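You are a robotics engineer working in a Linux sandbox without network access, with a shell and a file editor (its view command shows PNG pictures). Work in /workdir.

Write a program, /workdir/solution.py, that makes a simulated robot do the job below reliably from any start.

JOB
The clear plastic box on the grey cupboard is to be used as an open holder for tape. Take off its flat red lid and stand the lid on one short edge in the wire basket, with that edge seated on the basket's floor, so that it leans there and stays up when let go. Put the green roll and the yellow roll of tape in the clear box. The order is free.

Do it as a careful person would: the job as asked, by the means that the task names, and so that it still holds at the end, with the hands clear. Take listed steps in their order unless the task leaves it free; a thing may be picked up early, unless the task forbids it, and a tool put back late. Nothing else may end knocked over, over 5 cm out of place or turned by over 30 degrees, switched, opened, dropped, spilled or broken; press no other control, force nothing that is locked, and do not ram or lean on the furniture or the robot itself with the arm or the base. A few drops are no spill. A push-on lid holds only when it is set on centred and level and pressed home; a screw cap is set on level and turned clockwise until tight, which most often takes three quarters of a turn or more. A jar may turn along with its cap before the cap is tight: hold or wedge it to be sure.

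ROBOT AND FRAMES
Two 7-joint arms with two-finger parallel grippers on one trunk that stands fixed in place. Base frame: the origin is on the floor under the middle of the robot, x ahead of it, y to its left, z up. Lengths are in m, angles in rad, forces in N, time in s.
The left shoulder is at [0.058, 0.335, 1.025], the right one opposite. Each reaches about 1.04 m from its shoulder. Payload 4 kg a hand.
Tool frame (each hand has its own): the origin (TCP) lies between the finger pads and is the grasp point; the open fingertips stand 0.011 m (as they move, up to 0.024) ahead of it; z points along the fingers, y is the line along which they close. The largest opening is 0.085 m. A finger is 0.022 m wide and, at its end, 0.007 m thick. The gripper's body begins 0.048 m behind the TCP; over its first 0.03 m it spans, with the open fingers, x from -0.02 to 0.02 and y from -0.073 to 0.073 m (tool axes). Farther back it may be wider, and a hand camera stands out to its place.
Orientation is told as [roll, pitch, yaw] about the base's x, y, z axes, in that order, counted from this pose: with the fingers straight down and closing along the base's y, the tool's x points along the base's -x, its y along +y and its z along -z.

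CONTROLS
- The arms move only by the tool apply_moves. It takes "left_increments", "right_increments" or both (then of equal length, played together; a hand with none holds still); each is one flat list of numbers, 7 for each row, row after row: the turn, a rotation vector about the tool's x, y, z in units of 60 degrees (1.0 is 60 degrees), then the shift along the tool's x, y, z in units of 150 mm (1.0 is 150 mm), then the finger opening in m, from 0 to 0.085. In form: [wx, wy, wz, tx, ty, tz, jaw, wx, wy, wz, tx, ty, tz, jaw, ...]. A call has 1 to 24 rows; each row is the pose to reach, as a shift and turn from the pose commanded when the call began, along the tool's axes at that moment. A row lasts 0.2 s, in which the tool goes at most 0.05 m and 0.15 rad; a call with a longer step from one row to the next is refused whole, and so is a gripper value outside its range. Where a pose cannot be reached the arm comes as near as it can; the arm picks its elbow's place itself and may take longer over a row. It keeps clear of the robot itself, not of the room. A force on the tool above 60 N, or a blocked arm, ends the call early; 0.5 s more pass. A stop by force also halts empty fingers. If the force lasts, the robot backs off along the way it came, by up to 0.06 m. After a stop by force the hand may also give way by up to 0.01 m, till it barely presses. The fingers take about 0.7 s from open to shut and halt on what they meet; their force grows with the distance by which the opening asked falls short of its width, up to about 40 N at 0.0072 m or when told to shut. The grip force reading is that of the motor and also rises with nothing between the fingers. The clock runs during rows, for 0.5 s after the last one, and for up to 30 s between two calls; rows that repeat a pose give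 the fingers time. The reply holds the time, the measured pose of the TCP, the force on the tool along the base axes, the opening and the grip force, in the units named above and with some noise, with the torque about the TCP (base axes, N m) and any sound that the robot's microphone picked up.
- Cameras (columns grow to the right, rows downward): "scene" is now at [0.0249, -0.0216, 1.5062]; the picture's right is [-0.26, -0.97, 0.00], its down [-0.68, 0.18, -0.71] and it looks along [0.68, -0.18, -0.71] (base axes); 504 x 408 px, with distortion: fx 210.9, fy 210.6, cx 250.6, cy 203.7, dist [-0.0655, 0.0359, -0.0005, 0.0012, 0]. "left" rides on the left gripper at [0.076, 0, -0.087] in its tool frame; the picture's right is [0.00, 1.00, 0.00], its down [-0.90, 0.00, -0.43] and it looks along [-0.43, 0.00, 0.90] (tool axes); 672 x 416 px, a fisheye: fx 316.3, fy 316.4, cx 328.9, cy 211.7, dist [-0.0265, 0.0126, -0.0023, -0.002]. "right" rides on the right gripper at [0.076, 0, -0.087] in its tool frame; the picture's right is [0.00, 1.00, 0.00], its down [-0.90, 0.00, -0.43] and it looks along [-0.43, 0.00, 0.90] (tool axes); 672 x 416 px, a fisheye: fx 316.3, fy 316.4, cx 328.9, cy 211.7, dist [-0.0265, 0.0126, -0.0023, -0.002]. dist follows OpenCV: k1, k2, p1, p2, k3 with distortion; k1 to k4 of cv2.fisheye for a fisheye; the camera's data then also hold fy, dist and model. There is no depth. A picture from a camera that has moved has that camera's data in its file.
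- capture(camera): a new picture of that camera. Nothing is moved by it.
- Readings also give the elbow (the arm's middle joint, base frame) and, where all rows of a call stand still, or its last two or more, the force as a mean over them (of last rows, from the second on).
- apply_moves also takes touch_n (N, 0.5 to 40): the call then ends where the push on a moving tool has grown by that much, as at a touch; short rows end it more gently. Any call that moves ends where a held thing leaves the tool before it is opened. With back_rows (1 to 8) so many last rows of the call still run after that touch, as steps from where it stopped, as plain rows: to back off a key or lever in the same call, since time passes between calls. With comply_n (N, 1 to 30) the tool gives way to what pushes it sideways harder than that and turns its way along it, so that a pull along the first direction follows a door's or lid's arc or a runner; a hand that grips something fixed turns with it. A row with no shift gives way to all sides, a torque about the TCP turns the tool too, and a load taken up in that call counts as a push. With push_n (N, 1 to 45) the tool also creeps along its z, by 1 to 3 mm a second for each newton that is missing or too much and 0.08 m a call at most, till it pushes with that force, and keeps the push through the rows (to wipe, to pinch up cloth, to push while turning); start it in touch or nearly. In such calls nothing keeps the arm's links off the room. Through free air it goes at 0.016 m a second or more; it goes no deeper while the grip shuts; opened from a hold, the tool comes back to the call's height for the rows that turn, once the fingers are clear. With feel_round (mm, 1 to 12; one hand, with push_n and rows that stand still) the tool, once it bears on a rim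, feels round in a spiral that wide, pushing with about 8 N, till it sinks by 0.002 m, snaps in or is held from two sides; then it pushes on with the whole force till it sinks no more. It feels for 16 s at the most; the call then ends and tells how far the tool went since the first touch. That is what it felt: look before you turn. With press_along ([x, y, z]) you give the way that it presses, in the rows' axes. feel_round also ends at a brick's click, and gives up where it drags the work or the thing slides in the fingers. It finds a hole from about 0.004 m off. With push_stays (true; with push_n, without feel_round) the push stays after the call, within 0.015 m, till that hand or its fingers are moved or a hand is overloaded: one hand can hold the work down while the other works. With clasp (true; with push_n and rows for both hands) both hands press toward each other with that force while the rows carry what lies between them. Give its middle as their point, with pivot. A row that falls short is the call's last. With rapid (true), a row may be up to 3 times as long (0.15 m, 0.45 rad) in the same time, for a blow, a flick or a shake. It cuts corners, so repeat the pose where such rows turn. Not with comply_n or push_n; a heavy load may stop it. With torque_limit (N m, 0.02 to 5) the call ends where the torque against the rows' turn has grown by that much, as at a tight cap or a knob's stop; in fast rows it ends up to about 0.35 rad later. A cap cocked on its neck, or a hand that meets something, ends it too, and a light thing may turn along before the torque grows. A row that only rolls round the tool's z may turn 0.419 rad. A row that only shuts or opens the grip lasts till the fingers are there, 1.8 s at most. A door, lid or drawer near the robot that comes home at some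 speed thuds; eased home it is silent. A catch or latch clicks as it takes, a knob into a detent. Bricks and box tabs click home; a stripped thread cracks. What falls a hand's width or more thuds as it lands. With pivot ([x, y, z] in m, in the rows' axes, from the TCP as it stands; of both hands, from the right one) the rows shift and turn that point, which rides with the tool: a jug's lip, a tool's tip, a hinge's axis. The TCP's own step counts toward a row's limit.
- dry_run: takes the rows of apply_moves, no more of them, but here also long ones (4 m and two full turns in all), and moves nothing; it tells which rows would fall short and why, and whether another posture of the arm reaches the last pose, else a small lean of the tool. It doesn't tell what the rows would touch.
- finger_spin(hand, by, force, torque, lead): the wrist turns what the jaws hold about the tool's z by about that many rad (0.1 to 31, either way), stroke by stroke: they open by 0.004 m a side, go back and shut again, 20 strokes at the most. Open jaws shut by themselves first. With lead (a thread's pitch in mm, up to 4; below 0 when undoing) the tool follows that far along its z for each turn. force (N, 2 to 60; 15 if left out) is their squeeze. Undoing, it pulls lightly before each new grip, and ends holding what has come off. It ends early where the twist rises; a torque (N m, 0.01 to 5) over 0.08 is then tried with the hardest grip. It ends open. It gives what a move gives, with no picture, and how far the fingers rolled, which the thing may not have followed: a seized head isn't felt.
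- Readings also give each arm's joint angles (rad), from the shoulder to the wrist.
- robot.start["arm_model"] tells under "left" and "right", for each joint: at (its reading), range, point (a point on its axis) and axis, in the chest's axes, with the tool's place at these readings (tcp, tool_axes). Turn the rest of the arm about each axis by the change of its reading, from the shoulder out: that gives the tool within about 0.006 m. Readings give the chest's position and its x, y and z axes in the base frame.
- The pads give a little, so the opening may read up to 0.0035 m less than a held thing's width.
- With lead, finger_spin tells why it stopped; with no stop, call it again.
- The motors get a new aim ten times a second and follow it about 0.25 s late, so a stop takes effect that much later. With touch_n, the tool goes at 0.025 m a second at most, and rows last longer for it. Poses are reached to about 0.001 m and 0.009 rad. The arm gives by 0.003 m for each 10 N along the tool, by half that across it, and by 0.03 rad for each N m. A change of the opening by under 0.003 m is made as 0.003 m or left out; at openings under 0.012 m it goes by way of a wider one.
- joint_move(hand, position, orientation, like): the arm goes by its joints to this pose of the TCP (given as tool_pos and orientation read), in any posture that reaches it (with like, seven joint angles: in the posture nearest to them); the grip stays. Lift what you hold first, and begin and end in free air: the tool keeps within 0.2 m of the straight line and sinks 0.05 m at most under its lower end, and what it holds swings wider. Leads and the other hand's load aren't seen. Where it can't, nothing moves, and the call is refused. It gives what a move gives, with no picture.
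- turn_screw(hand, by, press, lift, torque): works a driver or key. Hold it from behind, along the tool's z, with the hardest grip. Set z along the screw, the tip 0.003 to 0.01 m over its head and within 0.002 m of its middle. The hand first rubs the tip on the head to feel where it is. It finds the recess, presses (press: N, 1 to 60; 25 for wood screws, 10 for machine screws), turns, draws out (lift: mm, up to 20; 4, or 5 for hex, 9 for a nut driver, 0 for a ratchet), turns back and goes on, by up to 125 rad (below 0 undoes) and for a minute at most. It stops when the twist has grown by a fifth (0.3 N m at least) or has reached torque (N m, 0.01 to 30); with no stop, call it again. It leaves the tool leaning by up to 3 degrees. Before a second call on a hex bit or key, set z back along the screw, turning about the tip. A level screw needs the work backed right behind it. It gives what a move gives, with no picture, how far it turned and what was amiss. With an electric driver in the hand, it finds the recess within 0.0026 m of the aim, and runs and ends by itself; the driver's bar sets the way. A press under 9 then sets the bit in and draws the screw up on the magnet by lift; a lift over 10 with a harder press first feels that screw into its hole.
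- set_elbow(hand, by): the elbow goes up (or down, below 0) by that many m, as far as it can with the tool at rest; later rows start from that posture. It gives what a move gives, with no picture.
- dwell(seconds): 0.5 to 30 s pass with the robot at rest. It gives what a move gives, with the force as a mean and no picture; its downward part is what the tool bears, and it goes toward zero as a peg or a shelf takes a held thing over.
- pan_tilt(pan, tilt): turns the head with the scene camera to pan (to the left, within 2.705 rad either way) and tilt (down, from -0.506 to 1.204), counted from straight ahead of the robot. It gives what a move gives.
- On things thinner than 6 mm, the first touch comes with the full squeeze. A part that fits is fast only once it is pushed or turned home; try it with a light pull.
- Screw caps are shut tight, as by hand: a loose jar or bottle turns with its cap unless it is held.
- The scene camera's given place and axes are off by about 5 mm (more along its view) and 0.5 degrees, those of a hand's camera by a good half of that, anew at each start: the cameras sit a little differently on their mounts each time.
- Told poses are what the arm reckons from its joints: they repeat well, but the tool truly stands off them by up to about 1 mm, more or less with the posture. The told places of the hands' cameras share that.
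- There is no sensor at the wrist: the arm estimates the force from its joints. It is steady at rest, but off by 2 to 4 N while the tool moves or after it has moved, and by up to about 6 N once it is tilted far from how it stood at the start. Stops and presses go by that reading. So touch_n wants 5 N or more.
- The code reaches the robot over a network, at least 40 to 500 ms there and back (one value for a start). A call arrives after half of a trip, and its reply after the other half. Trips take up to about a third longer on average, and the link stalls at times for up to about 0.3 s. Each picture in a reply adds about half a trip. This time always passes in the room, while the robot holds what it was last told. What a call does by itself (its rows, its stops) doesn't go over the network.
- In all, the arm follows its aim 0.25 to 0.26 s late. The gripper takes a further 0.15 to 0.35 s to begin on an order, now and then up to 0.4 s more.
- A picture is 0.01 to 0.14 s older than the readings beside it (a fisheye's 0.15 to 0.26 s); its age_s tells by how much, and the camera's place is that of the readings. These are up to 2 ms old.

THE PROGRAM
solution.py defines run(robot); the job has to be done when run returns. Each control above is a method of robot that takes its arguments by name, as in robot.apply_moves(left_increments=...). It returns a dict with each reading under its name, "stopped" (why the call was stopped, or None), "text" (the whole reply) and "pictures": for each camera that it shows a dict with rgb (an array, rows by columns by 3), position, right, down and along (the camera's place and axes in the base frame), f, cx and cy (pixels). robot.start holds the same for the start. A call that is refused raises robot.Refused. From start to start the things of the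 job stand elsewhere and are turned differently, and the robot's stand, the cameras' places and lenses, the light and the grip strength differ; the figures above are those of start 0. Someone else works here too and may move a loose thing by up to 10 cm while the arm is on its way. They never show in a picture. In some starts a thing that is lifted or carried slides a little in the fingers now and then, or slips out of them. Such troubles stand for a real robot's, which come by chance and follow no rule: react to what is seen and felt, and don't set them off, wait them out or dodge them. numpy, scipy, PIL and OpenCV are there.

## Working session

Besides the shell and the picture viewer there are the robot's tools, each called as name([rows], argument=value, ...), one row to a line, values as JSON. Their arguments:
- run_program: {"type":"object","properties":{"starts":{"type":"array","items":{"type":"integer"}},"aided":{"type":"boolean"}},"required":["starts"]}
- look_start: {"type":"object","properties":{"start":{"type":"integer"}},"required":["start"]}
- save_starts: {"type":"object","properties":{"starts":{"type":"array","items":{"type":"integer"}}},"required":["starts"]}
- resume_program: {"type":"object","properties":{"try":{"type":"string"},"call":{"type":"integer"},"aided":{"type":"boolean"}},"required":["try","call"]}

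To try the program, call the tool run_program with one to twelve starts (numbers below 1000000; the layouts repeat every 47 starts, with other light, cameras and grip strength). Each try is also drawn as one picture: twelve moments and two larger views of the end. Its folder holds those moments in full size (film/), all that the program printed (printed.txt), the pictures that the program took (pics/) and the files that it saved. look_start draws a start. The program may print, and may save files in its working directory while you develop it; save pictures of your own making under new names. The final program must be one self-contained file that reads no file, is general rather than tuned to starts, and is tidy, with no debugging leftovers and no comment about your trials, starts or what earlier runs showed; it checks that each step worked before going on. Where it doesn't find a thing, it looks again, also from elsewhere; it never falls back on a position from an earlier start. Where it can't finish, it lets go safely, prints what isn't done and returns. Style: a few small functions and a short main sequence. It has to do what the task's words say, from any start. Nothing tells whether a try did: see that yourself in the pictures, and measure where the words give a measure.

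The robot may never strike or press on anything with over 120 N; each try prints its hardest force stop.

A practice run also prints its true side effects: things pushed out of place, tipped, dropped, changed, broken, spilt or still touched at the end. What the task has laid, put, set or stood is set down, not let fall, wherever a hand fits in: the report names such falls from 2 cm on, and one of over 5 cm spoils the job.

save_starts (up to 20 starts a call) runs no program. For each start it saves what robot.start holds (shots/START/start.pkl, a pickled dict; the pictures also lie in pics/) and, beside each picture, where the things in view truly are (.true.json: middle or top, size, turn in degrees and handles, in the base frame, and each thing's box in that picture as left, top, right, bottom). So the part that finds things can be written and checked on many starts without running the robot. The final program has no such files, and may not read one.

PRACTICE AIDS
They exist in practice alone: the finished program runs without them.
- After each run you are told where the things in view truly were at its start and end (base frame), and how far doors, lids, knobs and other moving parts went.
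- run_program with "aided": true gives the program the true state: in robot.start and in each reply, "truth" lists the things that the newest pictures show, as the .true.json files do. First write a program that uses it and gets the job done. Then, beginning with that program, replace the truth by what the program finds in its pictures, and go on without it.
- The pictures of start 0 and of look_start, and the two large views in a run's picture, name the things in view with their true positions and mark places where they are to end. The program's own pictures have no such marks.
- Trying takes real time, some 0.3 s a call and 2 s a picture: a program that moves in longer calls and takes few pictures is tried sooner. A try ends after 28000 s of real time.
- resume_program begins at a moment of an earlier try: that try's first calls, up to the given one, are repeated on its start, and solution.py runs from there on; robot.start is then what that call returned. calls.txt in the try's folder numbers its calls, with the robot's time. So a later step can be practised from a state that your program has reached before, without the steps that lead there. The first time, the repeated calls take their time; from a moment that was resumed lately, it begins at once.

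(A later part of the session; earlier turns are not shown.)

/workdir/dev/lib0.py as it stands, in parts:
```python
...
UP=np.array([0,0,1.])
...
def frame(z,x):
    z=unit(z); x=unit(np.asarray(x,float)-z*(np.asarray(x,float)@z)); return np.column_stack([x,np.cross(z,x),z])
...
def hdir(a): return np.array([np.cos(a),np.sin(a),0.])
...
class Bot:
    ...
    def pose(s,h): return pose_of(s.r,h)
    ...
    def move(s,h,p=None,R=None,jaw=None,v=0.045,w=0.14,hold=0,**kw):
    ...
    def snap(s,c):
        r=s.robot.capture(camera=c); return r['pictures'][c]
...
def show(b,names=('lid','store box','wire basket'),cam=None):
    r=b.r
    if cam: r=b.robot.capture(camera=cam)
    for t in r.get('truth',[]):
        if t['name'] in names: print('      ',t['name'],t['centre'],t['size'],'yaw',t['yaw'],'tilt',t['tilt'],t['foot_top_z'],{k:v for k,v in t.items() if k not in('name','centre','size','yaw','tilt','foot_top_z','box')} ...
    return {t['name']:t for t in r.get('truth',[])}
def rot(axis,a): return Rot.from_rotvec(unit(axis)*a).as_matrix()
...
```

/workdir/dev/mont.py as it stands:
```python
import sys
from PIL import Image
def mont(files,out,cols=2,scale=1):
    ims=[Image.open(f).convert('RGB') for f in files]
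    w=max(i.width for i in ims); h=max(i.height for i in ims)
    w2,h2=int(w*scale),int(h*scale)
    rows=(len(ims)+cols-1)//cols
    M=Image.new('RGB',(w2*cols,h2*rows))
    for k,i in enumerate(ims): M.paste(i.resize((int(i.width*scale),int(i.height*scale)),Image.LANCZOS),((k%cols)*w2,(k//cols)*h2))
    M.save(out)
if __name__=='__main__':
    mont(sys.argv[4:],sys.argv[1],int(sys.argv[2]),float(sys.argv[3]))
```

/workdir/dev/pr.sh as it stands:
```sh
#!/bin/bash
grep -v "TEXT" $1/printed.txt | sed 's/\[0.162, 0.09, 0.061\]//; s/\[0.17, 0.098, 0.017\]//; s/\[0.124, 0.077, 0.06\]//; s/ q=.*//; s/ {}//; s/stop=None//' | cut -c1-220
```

View /workdir/m.png

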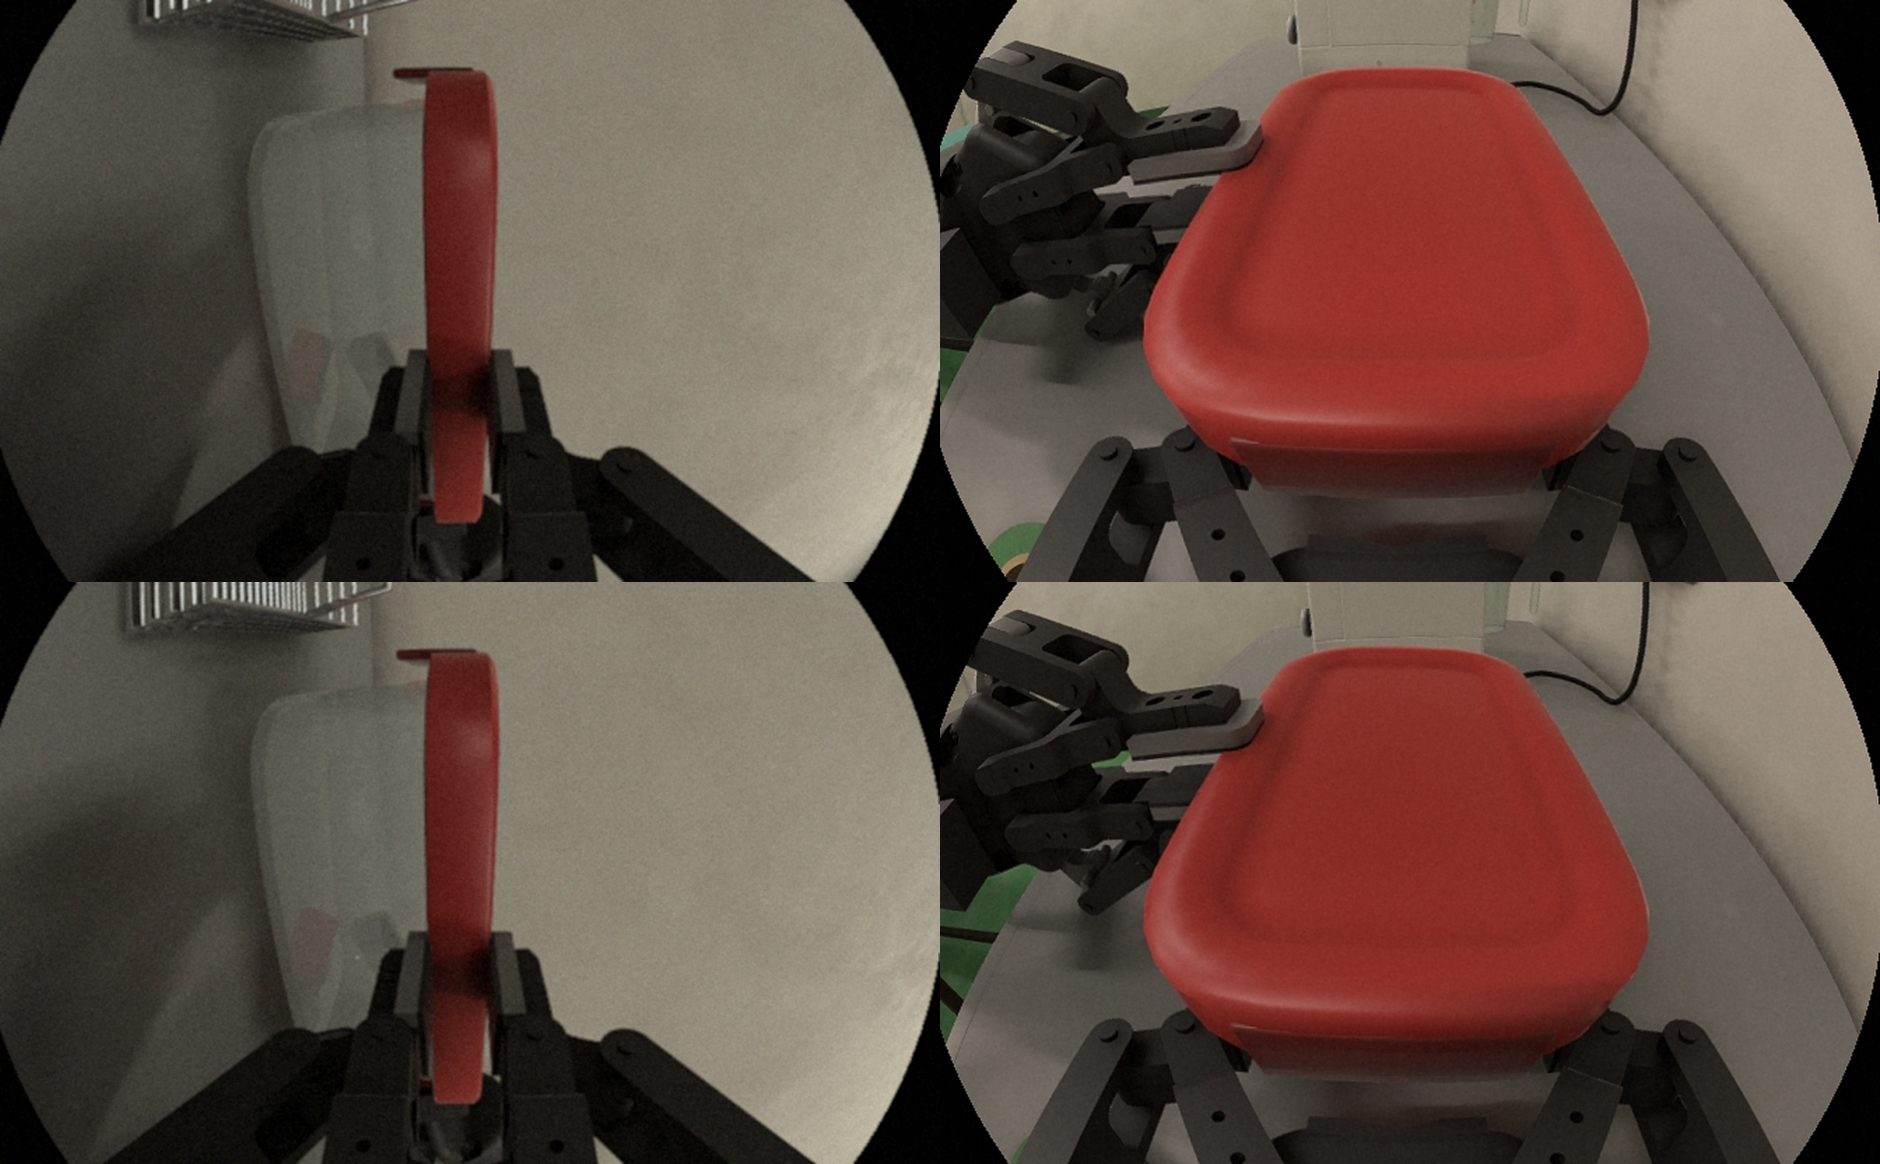

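```bash
cd /workdir; cat > dev/e10.py <<'E'
def run(robot):
    b=Bot(robot); b.jaw={'left':0.03,'right':0.0}
    T=show(b,cam='left')
    c=np.array(T['lid']['centre']); a=np.radians(T['lid']['yaw']); u=hdir(a); n=hdir(a-np.pi/2)
    h='left'
    def rep():
        print('   other',b.r['right_wrist_force'],b.r['right_ft_torque'],[l for l in b.r['text'].split('\n') if 'ound' in l]); show(b,('lid','store box'))
    tl=np.radians(10)
    z=n*np.cos(tl)-UP*np.sin(tl)
    R=frame(z,u)
    tip=c-n*(0.049-0.0045)+0.0*u; tip[2]=0.859
    g=tip-z*0.0237
    b.move(h,g,R,v=0.005); rep()
    b.move(h,jaw=0.0,hold=1); rep(); show(b,cam=h)
    for k in range(8):
        b.move(h,b.cmd[h][0]+0.003*UP,v=0.0015,hold=2); rep()
    show(b,cam=h); b.snap('right')
    b.move(h,b.cmd[h][0]+0.04*UP,v=0.005,hold=2); rep(); show(b,cam=h); b.snap('scene'); b.snap('right')
E
cat dev/lib0.py dev/e10.py > solution.py
```

```text
(no output)
```

resume_program(try="runs/010_start13", call=10, aided=true)

```text
start 13: the program ran to its end; ended at 50 s after 18 calls; force stops 0; side effects: store box is still touched; store box/cap is still touched; picture: runs/012_start13/film.png
truly, at the start (base frame, m): store box middle [0.78, -0.094, 0.83], turned 43.0 degrees; lid middle [0.78, -0.094, 0.859], turned 43.0 degrees; wire basket middle [0.876, 0.01, 0.83], turned 136.0 degrees; insulating tape middle [0.615, -0.105, 0.809], turned -49.0 degrees; insulating tape middle [0.544, -0.203, 0.809], turned 36.0 degrees
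truly, at the end (base frame, m): store box middle [0.78, -0.093, 0.831], turned 43.0 degrees; lid middle [0.78, -0.093, 0.924], turned 43.0 degrees; wire basket middle [0.876, 0.01, 0.83], turned 136.0 degrees; insulating tape middle [0.615, -0.105, 0.809], turned -49.0 degrees; insulating tape middle [0.544, -0.203, 0.809], turned 36.0 degrees; cleaner lid middle [1.034, 0.147, 0.926], turned to -0.0 degrees (shut 0.0, open 105.0); ultrasonic cleaner cord middle [1.087, -0.022, 0.836]; ultrasonic cleaner middle [1.028, 0.153, 0.861], turned -137.0 degrees; ultrasonic cleaner plug middle [1.105, -0.075, 0.98], turned -137.0 degrees; right low cupboard door middle [0.548, 0.009, 0.441], turned to 0.0 degrees (shut 0.0, open 108.0)
truly, parts that move: cleaner timer dial turns from 0 (shut) to 150 (open) degrees: 0 at the start, 0 to 0 on the way, 0 at the end; cleaner lid turns from 0 (shut) to 105 (open) degrees: -0 at the start, -0 to -0 on the way, -0 at the end; right low cupboard door turns from 0 (shut) to 108 (open) degrees: 0 at the start, 0 to 0 on the way, 0 at the end
=None q=[0.087, 1.127, -0.353, 1.665, 0.616, -0.915, -1.52]
   other [-2.2, -1.9, 1.7] [0.02, 0.14, -0.18] []
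       store box [0.78, -0.093, 0.831] [0.162, 0.09, 0.061] yaw 43.0 tilt 0 [0.8, 0.862] {}
       lid [0.781, -0.092, 0.875] [0.17, 0.098, 0.017] yaw 43.0 tilt 0 [0.866, 0.883] {}
move left t=43.4 p=[ 0.7339 -0.0426  0.8813] err=0.0008 ae=0.003 F=[4.6, 4.7, 2.6] T=[0.21, 0.48, -1.04] w=0.0173 gf=41.3 stop=None q=[0.086, 1.121, -0.354, 1.667, 0.616, -0.909, -1.522]
   other [-2.4, -1.6, 1.6] [0.01, 0.15, -0.2] []
       store box [0.78, -0.093, 0.831] [0.162, 0.09, 0.061] yaw 43.0 tilt 0 [0.8, 0.862] {}
       lid [0.781, -0.092, 0.878] [0.17, 0.098, 0.017] yaw 43.0 tilt 0 [0.869, 0.886] {}
move left t=45.0 p=[ 0.7339 -0.0429  0.8847] err=0.0008 ae=0.003 F=[5.1, 3.6, 3.2] T=[0.34, 0.52, -0.93] w=0.0173 gf=40.5 stop=None q=[0.086, 1.114, -0.356, 1.669, 0.614, -0.904, -1.524]
   other [-2.4, -1.6, 1.5] [0.01, 0.13, -0.2] []
       store box [0.78, -0.093, 0.831] [0.162, 0.09, 0.061] yaw 43.0 tilt 0 [0.8, 0.862] {}
       lid [0.781, -0.092, 0.881] [0.17, 0.098, 0.017] yaw 43.0 tilt 0 [0.873, 0.89] {}
move left t=46.6 p=[ 0.7338 -0.043   0.8877] err=0.0007 ae=0.003 F=[3.5, 4.3, 2.6] T=[0.22, 0.39, -0.78] w=0.0173 gf=41.2 stop=None q=[0.084, 1.107, -0.358, 1.67, 0.614, -0.901, -1.525]
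   other [-2.3, -1.5, 1.6] [-0.02, 0.16, -0.21] []
       store box [0.78, -0.093, 0.831] [0.162, 0.09, 0.061] yaw 43.0 tilt 0 [0.8, 0.862] {}
       lid [0.781, -0.093, 0.884] [0.17, 0.098, 0.017] yaw 43.0 tilt 0 [0.876, 0.893] {}
       store box [0.78, -0.093, 0.831] [0.162, 0.09, 0.061] yaw 43.0 tilt 0 [0.8, 0.862] {}
       lid [0.781, -0.093, 0.884] [0.17, 0.098, 0.017] yaw 43.0 tilt 0 [0.876, 0.893] {}
       wire basket [0.876, 0.01, 0.83] [0.124, 0.077, 0.06] yaw 136.0 tilt 0 [0.8, 0.86] {}
move left t=49.7 p=[ 0.7333 -0.0433  0.9275] err=0.0006 ae=0.003 F=[4.5, 4.2, 2.0] T=[0.23, 0.44, -0.87] w=0.0173 gf=40.7 stop=None q=[0.07, 1.025, -0.384, 1.691, 0.613, -0.84, -1.553]
   other [-2.3, -1.6, 1.5] [0.0, 0.16, -0.2] []
       store box [0.78, -0.093, 0.831] [0.162, 0.09, 0.061] yaw 43.0 tilt 0 [0.8, 0.862] {}
       lid [0.78, -0.093, 0.924] [0.17, 0.098, 0.017] yaw 43.0 tilt 0 [0.915, 0.933] {}
       store box [0.78, -0.093, 0.831] [0.162, 0.09, 0.061] yaw 43.0 tilt 0 [0.8, 0.862] {}
       lid [0.78, -0.093, 0.924] [0.17, 0.098, 0.017] yaw 43.0 tilt 0 [0.915, 0.933] {}
       wire basket [0.876, 0.01, 0.83] [0.124, 0.077, 0.06] yaw 136.0 tilt 0 [0.8, 0.86] {}
```

```bash
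cd /workdir; dev/pr.sh $(ls -d runs/* | tail -1) | grep -v basket | head -44
```

```text
       store box [0.78, -0.093, 0.83]  yaw 43.0 tilt 0 [0.8, 0.861]
       lid [0.78, -0.093, 0.86]  yaw 43.0 tilt 0 [0.851, 0.868]
move left t=32.1 p=[ 0.7335 -0.043   0.8633] err=0.0005 ae=0.004 F=[4.6, 3.4, 2.6] T=[0.15, 0.35, -0.89] w=0.03 gf=0.0 
   other [-3.6, -1.9, 0.5] [0.04, -0.05, -0.31] []
       store box [0.78, -0.093, 0.83]  yaw 43.0 tilt 0 [0.8, 0.861]
       lid [0.78, -0.093, 0.86]  yaw 43.0 tilt 0 [0.851, 0.868]
move left t=33.7 p=[ 0.7335 -0.0427  0.8629] err=0.0008 ae=0.002 F=[4.1, 3.1, 2.8] T=[0.31, 0.34, -0.75] w=0.0173 gf=41.0 
   other [-3.1, -2.0, 0.7] [0.02, -0.07, -0.29] []
       store box [0.78, -0.093, 0.83]  yaw 43.0 tilt 0 [0.8, 0.861]
       lid [0.78, -0.093, 0.86]  yaw 43.0 tilt 0 [0.851, 0.868]
       store box [0.78, -0.093, 0.83]  yaw 43.0 tilt 0 [0.8, 0.861]
       lid [0.78, -0.093, 0.86]  yaw 43.0 tilt 0 [0.851, 0.868]
move left t=35.5 p=[ 0.7332 -0.0426  0.8649] err=0.0015 ae=0.004 F=[4.8, 2.4, -0.7] T=[0.39, 0.42, -0.68] w=0.0173 gf=40.5 
   other [-3.3, -1.5, 2.9] [0.23, -0.09, -0.3] []
       store box [0.78, -0.092, 0.832]  yaw 43.0 tilt 0 [0.801, 0.863]
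       lid [0.78, -0.092, 0.861]  yaw 43.0 tilt 0 [0.852, 0.87]
move left t=37.0 p=[ 0.7338 -0.0424  0.8675] err=0.0019 ae=0.007 F=[5.3, 4.1, -5.3] T=[0.4, 0.23, -0.88] w=0.0173 gf=40.6 
   other [-3.0, -1.3, 6.0] [0.27, 0.06, -0.27] []
       store box [0.781, -0.092, 0.835]  yaw 43.0 tilt 1 [0.804, 0.866]
       lid [0.78, -0.092, 0.864]  yaw 43.0 tilt 0 [0.855, 0.873]
move left t=38.6 p=[ 0.7341 -0.0432  0.8699] err=0.0023 ae=0.009 F=[4.8, 4.7, -6.5] T=[0.55, 0.29, -0.89] w=0.0173 gf=41.2 
   other [-2.3, -3.1, 7.9] [0.49, 0.08, -0.1] []
       store box [0.781, -0.092, 0.837]  yaw 43.0 tilt 1 [0.805, 0.868]
       lid [0.781, -0.093, 0.866]  yaw 43.0 tilt 1 [0.856, 0.876]
move left t=40.2 p=[ 0.7338 -0.0429  0.8761] err=0.0011 ae=0.003 F=[4.6, 4.5, 2.2] T=[0.12, 0.41, -0.86] w=0.0173 gf=40.8 
   other [-2.1, -1.9, 2.0] [0.02, 0.15, -0.19] []
       store box [0.78, -0.093, 0.831]  yaw 43.0 tilt 0 [0.8, 0.862]
       lid [0.781, -0.093, 0.873]  yaw 43.0 tilt 0 [0.864, 0.881]
move left t=41.8 p=[ 0.7338 -0.0427  0.8782] err=0.0007 ae=0.003 F=[3.9, 5.5, 2.4] T=[0.11, 0.48, -0.94] w=0.0173 gf=41.0 
   other [-2.2, -1.9, 1.7] [0.02, 0.14, -0.18] []
       store box [0.78, -0.093, 0.831]  yaw 43.0 tilt 0 [0.8, 0.862]
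       lid [0.781, -0.092, 0.875]  yaw 43.0 tilt 0 [0.866, 0.883]
move left t=43.4 p=[ 0.7339 -0.0426  0.8813] err=0.0008 ae=0.003 F=[4.6, 4.7, 2.6] T=[0.21, 0.48, -1.04] w=0.0173 gf=41.3 
   other [-2.4, -1.6, 1.6] [0.01, 0.15, -0.2] []
       store box [0.78, -0.093, 0.831]  yaw 43.0 tilt 0 [0.8, 0.862]
       lid [0.781, -0.092, 0.878]  yaw 43.0 tilt 0 [0.869, 0.886]
move left t=45.0 p=[ 0.7339 -0.0429  0.8847] err=0.0008 ae=0.003 F=[5.1, 3.6, 3.2] T=[0.34, 0.52, -0.93] w=0.0173 gf=40.5 
   other [-2.4, -1.6, 1.5] [0.01, 0.13, -0.2] []
       store box [0.78, -0.093, 0.831]  yaw 43.0 tilt 0 [0.8, 0.862]
       lid [0.781, -0.092, 0.881]  yaw 43.0 tilt 0 [0.873, 0.89]
move left t=46.6 p=[ 0.7338 -0.043   0.8877] err=0.0007 ae=0.003 F=[3.5, 4.3, 2.6] T=[0.22, 0.39, -0.78] w=0.0173 gf=41.2 
   other [-2.3, -1.5, 1.6] [-0.02, 0.16, -0.21] []
       store box [0.78, -0.093, 0.831]  yaw 43.0 tilt 0 [0.8, 0.862]
       lid [0.781, -0.093, 0.884]  yaw 43.0 tilt 0 [0.876, 0.893]
```

```bash
cd /workdir; cat >> dev/lib0.py <<'E'
R00=np.array([[1,0,0],[0,0,-1],[0,1,0.]])
def lid_in_basket(bk,x):
    """x: mm,mm,mm,yaw,lean,tilt -> lid frame (origin mid of the foot edge on the top face; a,b,c)"""
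    B=rot(UP,bk[1]); R=B@Rot.from_euler('ZXY',np.radians(x[3:6])).as_matrix()@R00
    return np.array([bk[0][0],bk[0][1],0.8])+B@np.array(x[:3])/1000,R
def tool_for(L,G):
    return L[0]+L[1]@G[0],L[1]@G[1]
def tr(b,cam=None):
    r=b.robot.capture(camera=cam) if cam else b.r
    T={t['name']:t for t in r['truth']}
    return ' | '.join(f"{k} {T[k]['centre']} y{T[k]['yaw']} t{T[k]['tilt']} {T[k]['foot_top_z']}" for k in('lid','wire basket') if k in T)
QUIET=[False]
_print=print
def print(*a,**k):
    if QUIET[0] and isinstance(a[0],str) and (a[0].startswith('move') or a[0].startswith('   TEXT')): return
    _print(*a,**k)
E
cat > dev/e11.py <<'E'
def run(robot):
    b=Bot(robot); b.jaw={'left':0.0,'right':0.0}
    T=show(b,cam='left')
    c=np.array(T['lid']['centre']); a=np.radians(T['lid']['yaw']); u=hdir(a); n=hdir(a-np.pi/2)
    Lp=c-0.085*u+0.0085*UP; LR=np.column_stack([np.cross(u,-UP),u,-UP])
    p,R=b.pose('left'); G=(LR.T@(p-Lp),LR.T@R); print('G',G[0].round(4).tolist(),G[1].round(4).tolist())
    b.move('right',jaw=0.085,hold=1)
    b.move('right',b.cmd['right'][0]-0.07*u+0.02*UP,v=0.01)
    b.move('right',b.cmd['right'][0]-0.1*u+0.15*UP)
    bk=(np.array(T['wire basket']['centre']),np.radians(T['wire basket']['yaw']-180))
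    b.move('left',b.cmd['left'][0]+0.08*UP)
    p,R=tool_for(lid_in_basket(bk,[-24,-6,110,-128,0,0]),G)
    b.move('left',p,R); print(tr(b,'left'))
    p,R=tool_for(lid_in_basket(bk,[-24,-6,65,-128,0,0]),G)
    b.move('left',p,R); print(tr(b,'left')); b.snap('scene')
E
cat dev/lib0.py dev/e11.py > solution.py
```

```text
(no output)
```

resume_program(try="runs/012_start13", call=28, aided=true)

```text
start 13: the program ran to its end; ended at 62 s after 10 calls; force stops 0; side effects: store box/cap is still touched; picture: runs/013_start13/film.png
truly, at the start (base frame, m): store box middle [0.78, -0.094, 0.83], turned 43.0 degrees; lid middle [0.78, -0.094, 0.859], turned 43.0 degrees; wire basket middle [0.876, 0.01, 0.83], turned 136.0 degrees; insulating tape middle [0.615, -0.105, 0.809], turned -49.0 degrees; insulating tape middle [0.544, -0.203, 0.809], turned 36.0 degrees
truly, at the end (base frame, m): store box middle [0.78, -0.093, 0.83], turned 43.0 degrees; lid middle [0.854, 0.031, 0.95], turned 34.0 degrees; wire basket middle [0.876, 0.01, 0.83], turned 136.0 degrees; insulating tape middle [0.615, -0.105, 0.809], turned -49.0 degrees; insulating tape middle [0.544, -0.203, 0.809], turned 36.0 degrees; cleaner timer dial middle [0.942, 0.186, 0.862], turned to 0.0 degrees (shut 0.0, open 150.0); cleaner lid middle [1.034, 0.147, 0.926], turned to -0.0 degrees (shut 0.0, open 105.0); ultrasonic cleaner middle [1.028, 0.153, 0.861], turned -137.0 degrees; ultrasonic cleaner cord middle [1.087, -0.022, 0.836]; ultrasonic cleaner plug middle [1.105, -0.075, 0.98], turned -137.0 degrees
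truly, parts that move: cleaner timer dial turns from 0 (shut) to 150 (open) degrees: 0 at the start, 0 to 0 on the way, 0 at the end; cleaner lid turns from 0 (shut) to 105 (open) degrees: -0 at the start, -0 to -0 on the way, -0 at the end; right low cupboard door turns from 0 (shut) to 108 (open) degrees: 0 at the start, 0 to 0 on the way, 0 at the end
       store box [0.78, -0.093, 0.831] [0.162, 0.09, 0.061] yaw 43.0 tilt 0 [0.8, 0.862] {}
       lid [0.78, -0.093, 0.924] [0.17, 0.098, 0.017] yaw 43.0 tilt 0 [0.915, 0.932] {}
       wire basket [0.876, 0.01, 0.83] [0.124, 0.077, 0.06] yaw 136.0 tilt 0 [0.8, 0.86] {}
G [0.0679, 0.0846, 0.0051] [[0.0001, -0.1719, -0.9851], [1.0, 0.004, -0.0006], [0.004, -0.9851, 0.1719]]
move right t=51.7 p=[ 0.7424 -0.1286  0.8225] err=0.0001 ae=0.000 F=[-2.1, -1.5, 1.8] T=[0.01, 0.12, -0.2] w=0.0851 gf=0.0 stop=None q=[-0.244, 1.127, -0.382, 1.735, 0.885, -0.768, -0.01]
move right t=53.9 p=[ 0.6912 -0.1768  0.8426] err=0.0005 ae=0.002 F=[-2.3, -0.5, 0.2] T=[0.08, 0.05, -0.51] w=0.0851 gf=0.1 stop=None q=[-0.365, 1.047, -0.368, 1.918, 0.944, -0.85, 0.024]
move right t=55.7 p=[ 0.6173 -0.2448  0.9918] err=0.0011 ae=0.000 F=[-3.9, 1.3, 0.8] T=[-0.02, -0.07, -0.74] w=0.0851 gf=0.0 stop=None q=[-0.641, 0.62, -0.443, 2.112, 1.281, -0.808, -0.368]
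move left t=56.6 p=[ 0.7332 -0.0436  1.0076] err=0.0003 ae=0.003 F=[5.1, 4.6, 1.9] T=[0.15, 0.47, -1.05] w=0.0173 gf=40.7 stop=None q=[0.044, 0.864, -0.431, 1.691, 0.637, -0.696, -1.655]
move left t=60.1 p=[0.7868 0.0185 0.9947] err=0.0006 ae=0.004 F=[5.6, 1.9, 4.2] T=[-0.27, 0.53, -0.22] w=0.0173 gf=40.8 stop=None q=[1.283, 1.826, 1.944, 1.309, -0.953, 0.468, -0.923]
lid [0.854, 0.031, 0.995] y27.0 t90 [0.909, 1.08] | wire basket [0.876, 0.01, 0.83] y136.0 t0 [0.8, 0.86]
move left t=61.3 p=[0.7868 0.0189 0.9499] err=0.0010 ae=0.004 F=[6.1, 2.3, 5.0] T=[-0.34, 0.77, -0.03] w=0.0173 gf=40.6 stop=None q=[1.278, 1.913, 1.953, 1.29, -0.944, 0.483, -1.025]
lid [0.854, 0.032, 0.95] y32.0 t90 [0.865, 1.035] | wire basket [0.876, 0.01, 0.83] y136.0 t0 [0.8, 0.86]
```

```bash
cd /workdir; R=$(ls -d runs/* | tail -1); grep ^G $R/printed.txt; tail -3 $R/calls.txt; python3 dev/mont.py m.png 3 1 $(ls $R/pics/*.png | tail -3)
```

```text
G [0.0679, 0.0846, 0.0051] [[0.0001, -0.1719, -0.9851], [1.0, 0.004, -0.0006], [0.004, -0.9851, 0.1719]]
36 61.3 s apply_moves
37 61.4 s capture
38 61.5 s capture
```

View /workdir/m.png

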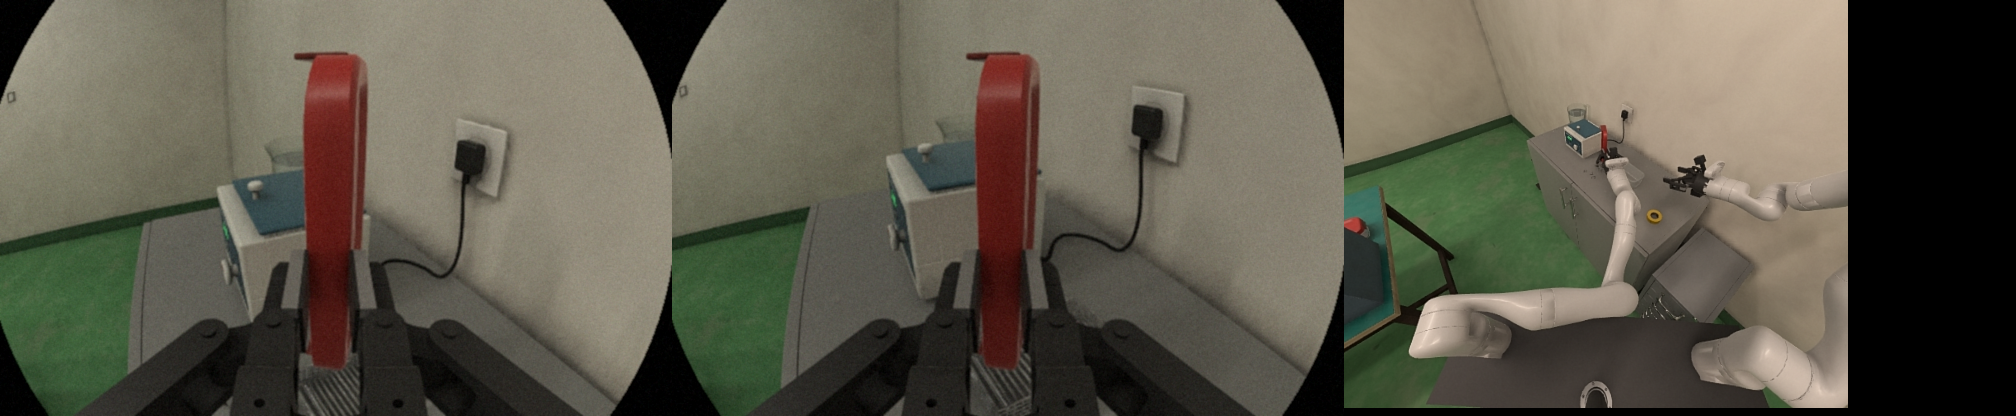

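```bash
cd /workdir && ls -la . dev runs && cat dev/lib0.py && cat dev/e11.py
```

```text
.:
total 9704
drwxr-xr-x  7 agent agent    4096 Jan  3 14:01 .
drwxr-xr-x 22 root  root     4096 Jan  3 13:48 ..
drwxr-xr-x  2 agent agent    4096 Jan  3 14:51 dev
-rw-r--r--  1 agent agent     575 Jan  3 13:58 ls_true.py
-rw-r--r--  1 agent agent 1039276 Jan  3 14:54 m.png
drwxr-xr-x  2 agent agent    4096 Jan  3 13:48 pics
drwxr-xr-x 13 agent agent    4096 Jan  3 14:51 runs
-rw-r--r--  1 agent agent 3327547 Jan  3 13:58 sheet0.png
-rw-r--r--  1 agent agent 3044392 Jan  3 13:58 sheet12.png
-rw-r--r--  1 agent agent 2474465 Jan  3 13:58 sheet24.png
drwxr-xr-x 36 agent agent    4096 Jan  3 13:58 shots
-rw-r--r--  1 agent agent    6723 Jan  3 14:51 solution.py
drwxr-xr-x  3 agent agent    4096 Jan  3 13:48 start0

dev:
total 76
drwxr-xr-x 2 agent agent 4096 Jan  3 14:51 .
drwxr-xr-x 7 agent agent 4096 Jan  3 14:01 ..
-rw-r--r-- 1 agent agent 2337 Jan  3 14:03 cam.py
-rw-r--r-- 1 agent agent  917 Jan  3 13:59 e1.py
-rw-r--r-- 1 agent agent  817 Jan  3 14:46 e10.py
-rw-r--r-- 1 agent agent  866 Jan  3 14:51 e11.py
-rw-r--r-- 1 agent agent 1007 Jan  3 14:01 e2.py
-rw-r--r-- 1 agent agent 1089 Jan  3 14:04 e3.py
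-rw-r--r-- 1 agent agent  814 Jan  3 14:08 e4.py
-rw-r--r-- 1 agent agent 1248 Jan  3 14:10 e5.py
-rw-r--r-- 1 agent agent  757 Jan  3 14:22 e6.py
-rw-r--r-- 1 agent agent 1988 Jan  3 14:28 e7.py
-rw-r--r-- 1 agent agent 1147 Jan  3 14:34 e8.py
-rw-r--r-- 1 agent agent  816 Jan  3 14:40 e9.py
-rw-r--r-- 1 agent agent 2947 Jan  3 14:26 fit.py
-rw-r--r-- 1 agent agent 5857 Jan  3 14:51 lib0.py
-rw-r--r-- 1 agent agent  539 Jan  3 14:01 mont.py
-rwxr-xr-x 1 agent agent  182 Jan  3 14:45 pr.sh

runs:
total 52
drwxr-xr-x 13 agent agent 4096 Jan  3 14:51 .
drwxr-xr-x  7 agent agent 4096 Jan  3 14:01 ..
drwxr-xr-x  4 agent agent 4096 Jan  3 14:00 003_start0
drwxr-xr-x  4 agent agent 4096 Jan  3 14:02 004_start27
drwxr-xr-x  4 agent agent 4096 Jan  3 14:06 005_start20
drwxr-xr-x  4 agent agent 4096 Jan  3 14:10 006_start20
drwxr-xr-x  4 agent agent 4096 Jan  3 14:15 007_start13
drwxr-xr-x  4 agent agent 4096 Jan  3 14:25 008_start13
drwxr-xr-x  4 agent agent 4096 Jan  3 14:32 009_start20
drwxr-xr-x  4 agent agent 4096 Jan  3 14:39 010_start13
drwxr-xr-x  4 agent agent 4096 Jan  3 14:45 011_start13
drwxr-xr-x  4 agent agent 4096 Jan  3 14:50 012_start13
drwxr-xr-x  4 agent agent 4096 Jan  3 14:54 013_start13
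import numpy as np, cv2, pickle
from scipy.spatial.transform import Rotation as Rot
R0=np.diag([-1.,1.,-1.])
UP=np.array([0,0,1.])
def unit(v):
    v=np.asarray(v,float); return v/np.linalg.norm(v)
def pose_of(r,h):
    return np.array(r[h+'_tool_pos']), Rot.from_euler('xyz',r[h+'_orientation']).as_matrix()@R0
def frame(z,x):
    z=unit(z); x=unit(np.asarray(x,float)-z*(np.asarray(x,float)@z)); return np.column_stack([x,np.cross(z,x),z])
def rpy(R): return Rot.from_matrix(R@R0).as_euler('xyz').tolist()
def hdir(a): return np.array([np.cos(a),np.sin(a),0.])
CAM_P=np.array([0.076,0,-0.087]); CAM_Z=unit([-0.43,0,0.90])
class Bot:
    def __init__(s,robot):
        s.robot=robot; s.r=robot.start; s.jaw={h:min(0.085,s.r[h+'_grip_width']) for h in('left','right')}
        s.cmd={h:pose_of(s.r,h) for h in('left','right')}
    def pose(s,h): return pose_of(s.r,h)
    def rows(s,h,p,R,jaw,v=0.045,w=0.14):
        p0,Ra=s.cmd[h]
        d=Ra.T@(p-p0); rv=Rot.from_matrix(Ra.T@R).as_rotvec()
        n=max(1,int(np.ceil(max(np.linalg.norm(d)/v,np.linalg.norm(rv)/w))))
        return d,rv,n
    def move(s,h,p=None,R=None,jaw=None,v=0.045,w=0.14,hold=0,**kw):
        p=s.cmd[h][0] if p is None else np.array(p,float); R=s.cmd[h][1] if R is None else R
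        if jaw is not None: s.jaw[h]=jaw
        while True:
            d,rv,n=s.rows(h,p,R,s.jaw[h],v,w)
            m=min(n,24-hold); rows=[]
            for i in list(range(1,m+1))+[m]*hold:
                rows+=list(rv*i/n/(np.pi/3))+list(d*i/n/0.15)+[s.jaw[h]]
            s.r=s.robot.apply_moves(**{h+'_increments':[float(x) for x in rows]},**kw)
            p0,Ra=s.cmd[h]
            s.cmd[h]=(p0+Ra@d*m/n,Ra@Rot.from_rotvec(rv*m/n).as_matrix())
            pm,Rm=s.pose(h)
            err=np.linalg.norm(pm-s.cmd[h][0]); ae=np.linalg.norm(Rot.from_matrix(Rm.T@s.cmd[h][1]).as_rotvec())
            print(f"move {h} t={s.r['t']} p={pm.round(4)} err={err:.4f} ae={ae:.3f} F={s.r[h+'_wrist_force']} T={s.r[h+'_ft_torque']} w={s.r[h+'_grip_width']} gf={s.r[h+'_gripper_force']} stop={s.r['stopped']} q={s.r[h+'_joint angles']}")
            if s.r['stopped'] or err>0.008 or ae>0.08:
                print('   TEXT',s.r['text'][:400].replace('\n',' | '))
                s.cmd[h]=(pm,Rm); return False
            if m==n: return True
    def jmove(s,h,p,R,like=None):
        kw={} if like is None else {'like':[float(x) for x in like]}
        s.r=s.robot.joint_move(hand=h,position=[float(x) for x in p],orientation=rpy(R),**kw)
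        s.cmd[h]=s.pose(h)
        print(f"jmove {h} t={s.r['t']} p={s.cmd[h][0].round(4)} stop={s.r['stopped']} q={s.r[h+'_joint angles']}")
    def snap(s,c):
        r=s.robot.capture(camera=c); return r['pictures'][c]
def look_pose(target,cam_dir,dist,up_hint):
    """tool pose whose camera looks along cam_dir at target, tool x toward up_hint"""
    c=frame(cam_dir,up_hint)
    a=np.arctan2(0.43,0.90)
    R=c@Rot.from_rotvec([0,a,0]).as_matrix()
    return np.array(target)-unit(cam_dir)*dist-R@CAM_P,R
def show(b,names=('lid','store box','wire basket'),cam=None):
    r=b.r
    if cam: r=b.robot.capture(camera=cam)
    for t in r.get('truth',[]):
        if t['name'] in names: print('      ',t['name'],t['centre'],t['size'],'yaw',t['yaw'],'tilt',t['tilt'],t['foot_top_z'],{k:v for k,v in t.items() if k not in('name','centre','size','yaw','tilt','foot_top_z','box')})
    return {t['name']:t for t in r.get('truth',[])}
def rot(axis,a): return Rot.from_rotvec(unit(axis)*a).as_matrix()
SH={'left':np.array([0.06,0.33,1.025]),'right':np.array([0.06,-0.33,1.025])}
SG={'left':np.array([-1,1,1,1,1,1,1]),'right':np.array([1,1,-1,1,-1,1,-1])}
L1,L2,L3=0.4208,0.3143,0.3095
LIM=np.array([3.054,2.199,3.054,2.53,3.054,2.042,3.054])
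def _zy(Rp,d,flip=False):
    l=Rp.T@d; a=np.arctan2(l[1],l[0]); b=np.arccos(np.clip(l[2],-1,1))
    if flip: a,b=a-np.pi*np.sign(a),-b
    ca,sa,cb,sb=np.cos(a),np.sin(a),np.cos(b),np.sin(b)
    return a,b,Rp@np.array([[ca*cb,-sa,ca*sb],[sa*cb,ca,sa*sb],[-sb,0,cb]])
def ik(h,p,R,sw,flip):
    W=p-L3*R[:,2]; v=W-SH[h]; D=np.linalg.norm(v)
    if D>L1+L2-1e-4: return None
    v=v/D; a=(L1*L1-L2*L2+D*D)/(2*D); r=np.sqrt(max(L1*L1-a*a,0))
    up=unit(UP-v*v[2]); out=np.cross(up,v)*(1 if h=='left' else -1)
    E=SH[h]+a*v+r*(np.cos(sw)*up+np.sin(sw)*out)
    q1,q2,Ra=_zy(np.eye(3),unit(E-SH[h])); q3,q4,Rb=_zy(Ra,unit(W-E)); q5,q6,Rc=_zy(Rb,R[:,2],flip)
    x=Rc.T@(-R[:,0]); q7=np.arctan2(x[1],x[0])
    return np.array([q1,q2,q3,q4,q5,q6,q7])*SG[h]
def posture(h,poses,sws=(0,0.3,0.6,-0.3,0.9)):
    best=None
    for sw in sws:
        for flip in(False,True):
            Q=[ik(h,p,R,sw,flip) for p,R in poses]
            if any(q is None for q in Q): return None
            Q=np.unwrap(np.array(Q),axis=0)
            m=min((LIM-np.abs(Q)).min(),0.7)-0.3*abs(sw-0.2)
            if best is None or m>best[0]: best=(m,Q[0],sw,flip)
    return best
def goto(b,h,p,R,then=()):
    m=posture(h,[(p,R)]+list(then))
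    print('  posture',None if m is None else (round(m[0],2),m[1].round(2),m[2:]))
    b.jmove(h,p,R,m[1])
R00=np.array([[1,0,0],[0,0,-1],[0,1,0.]])
def lid_in_basket(bk,x):
    """x: mm,mm,mm,yaw,lean,tilt -> lid frame (origin mid of the foot edge on the top face; a,b,c)"""
    B=rot(UP,bk[1]); R=B@Rot.from_euler('ZXY',np.radians(x[3:6])).as_matrix()@R00
    return np.array([bk[0][0],bk[0][1],0.8])+B@np.array(x[:3])/1000,R
def tool_for(L,G):
    return L[0]+L[1]@G[0],L[1]@G[1]
def tr(b,cam=None):
    r=b.robot.capture(camera=cam) if cam else b.r
    T={t['name']:t for t in r['truth']}
    return ' | '.join(f"{k} {T[k]['centre']} y{T[k]['yaw']} t{T[k]['tilt']} {T[k]['foot_top_z']}" for k in('lid','wire basket') if k in T)
QUIET=[False]
_print=print
def print(*a,**k):
    if QUIET[0] and isinstance(a[0],str) and (a[0].startswith('move') or a[0].startswith('   TEXT')): return
    _print(*a,**k)
def run(robot):
    b=Bot(robot); b.jaw={'left':0.0,'right':0.0}
    T=show(b,cam='left')
    c=np.array(T['lid']['centre']); a=np.radians(T['lid']['yaw']); u=hdir(a); n=hdir(a-np.pi/2)
    Lp=c-0.085*u+0.0085*UP; LR=np.column_stack([np.cross(u,-UP),u,-UP])
    p,R=b.pose('left'); G=(LR.T@(p-Lp),LR.T@R); print('G',G[0].round(4).tolist(),G[1].round(4).tolist())
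    b.move('right',jaw=0.085,hold=1)
    b.move('right',b.cmd['right'][0]-0.07*u+0.02*UP,v=0.01)
    b.move('right',b.cmd['right'][0]-0.1*u+0.15*UP)
    bk=(np.array(T['wire basket']['centre']),np.radians(T['wire basket']['yaw']-180))
    b.move('left',b.cmd['left'][0]+0.08*UP)
    p,R=tool_for(lid_in_basket(bk,[-24,-6,110,-128,0,0]),G)
    b.move('left',p,R); print(tr(b,'left'))
    p,R=tool_for(lid_in_basket(bk,[-24,-6,65,-128,0,0]),G)
    b.move('left',p,R); print(tr(b,'left')); b.snap('scene')
```

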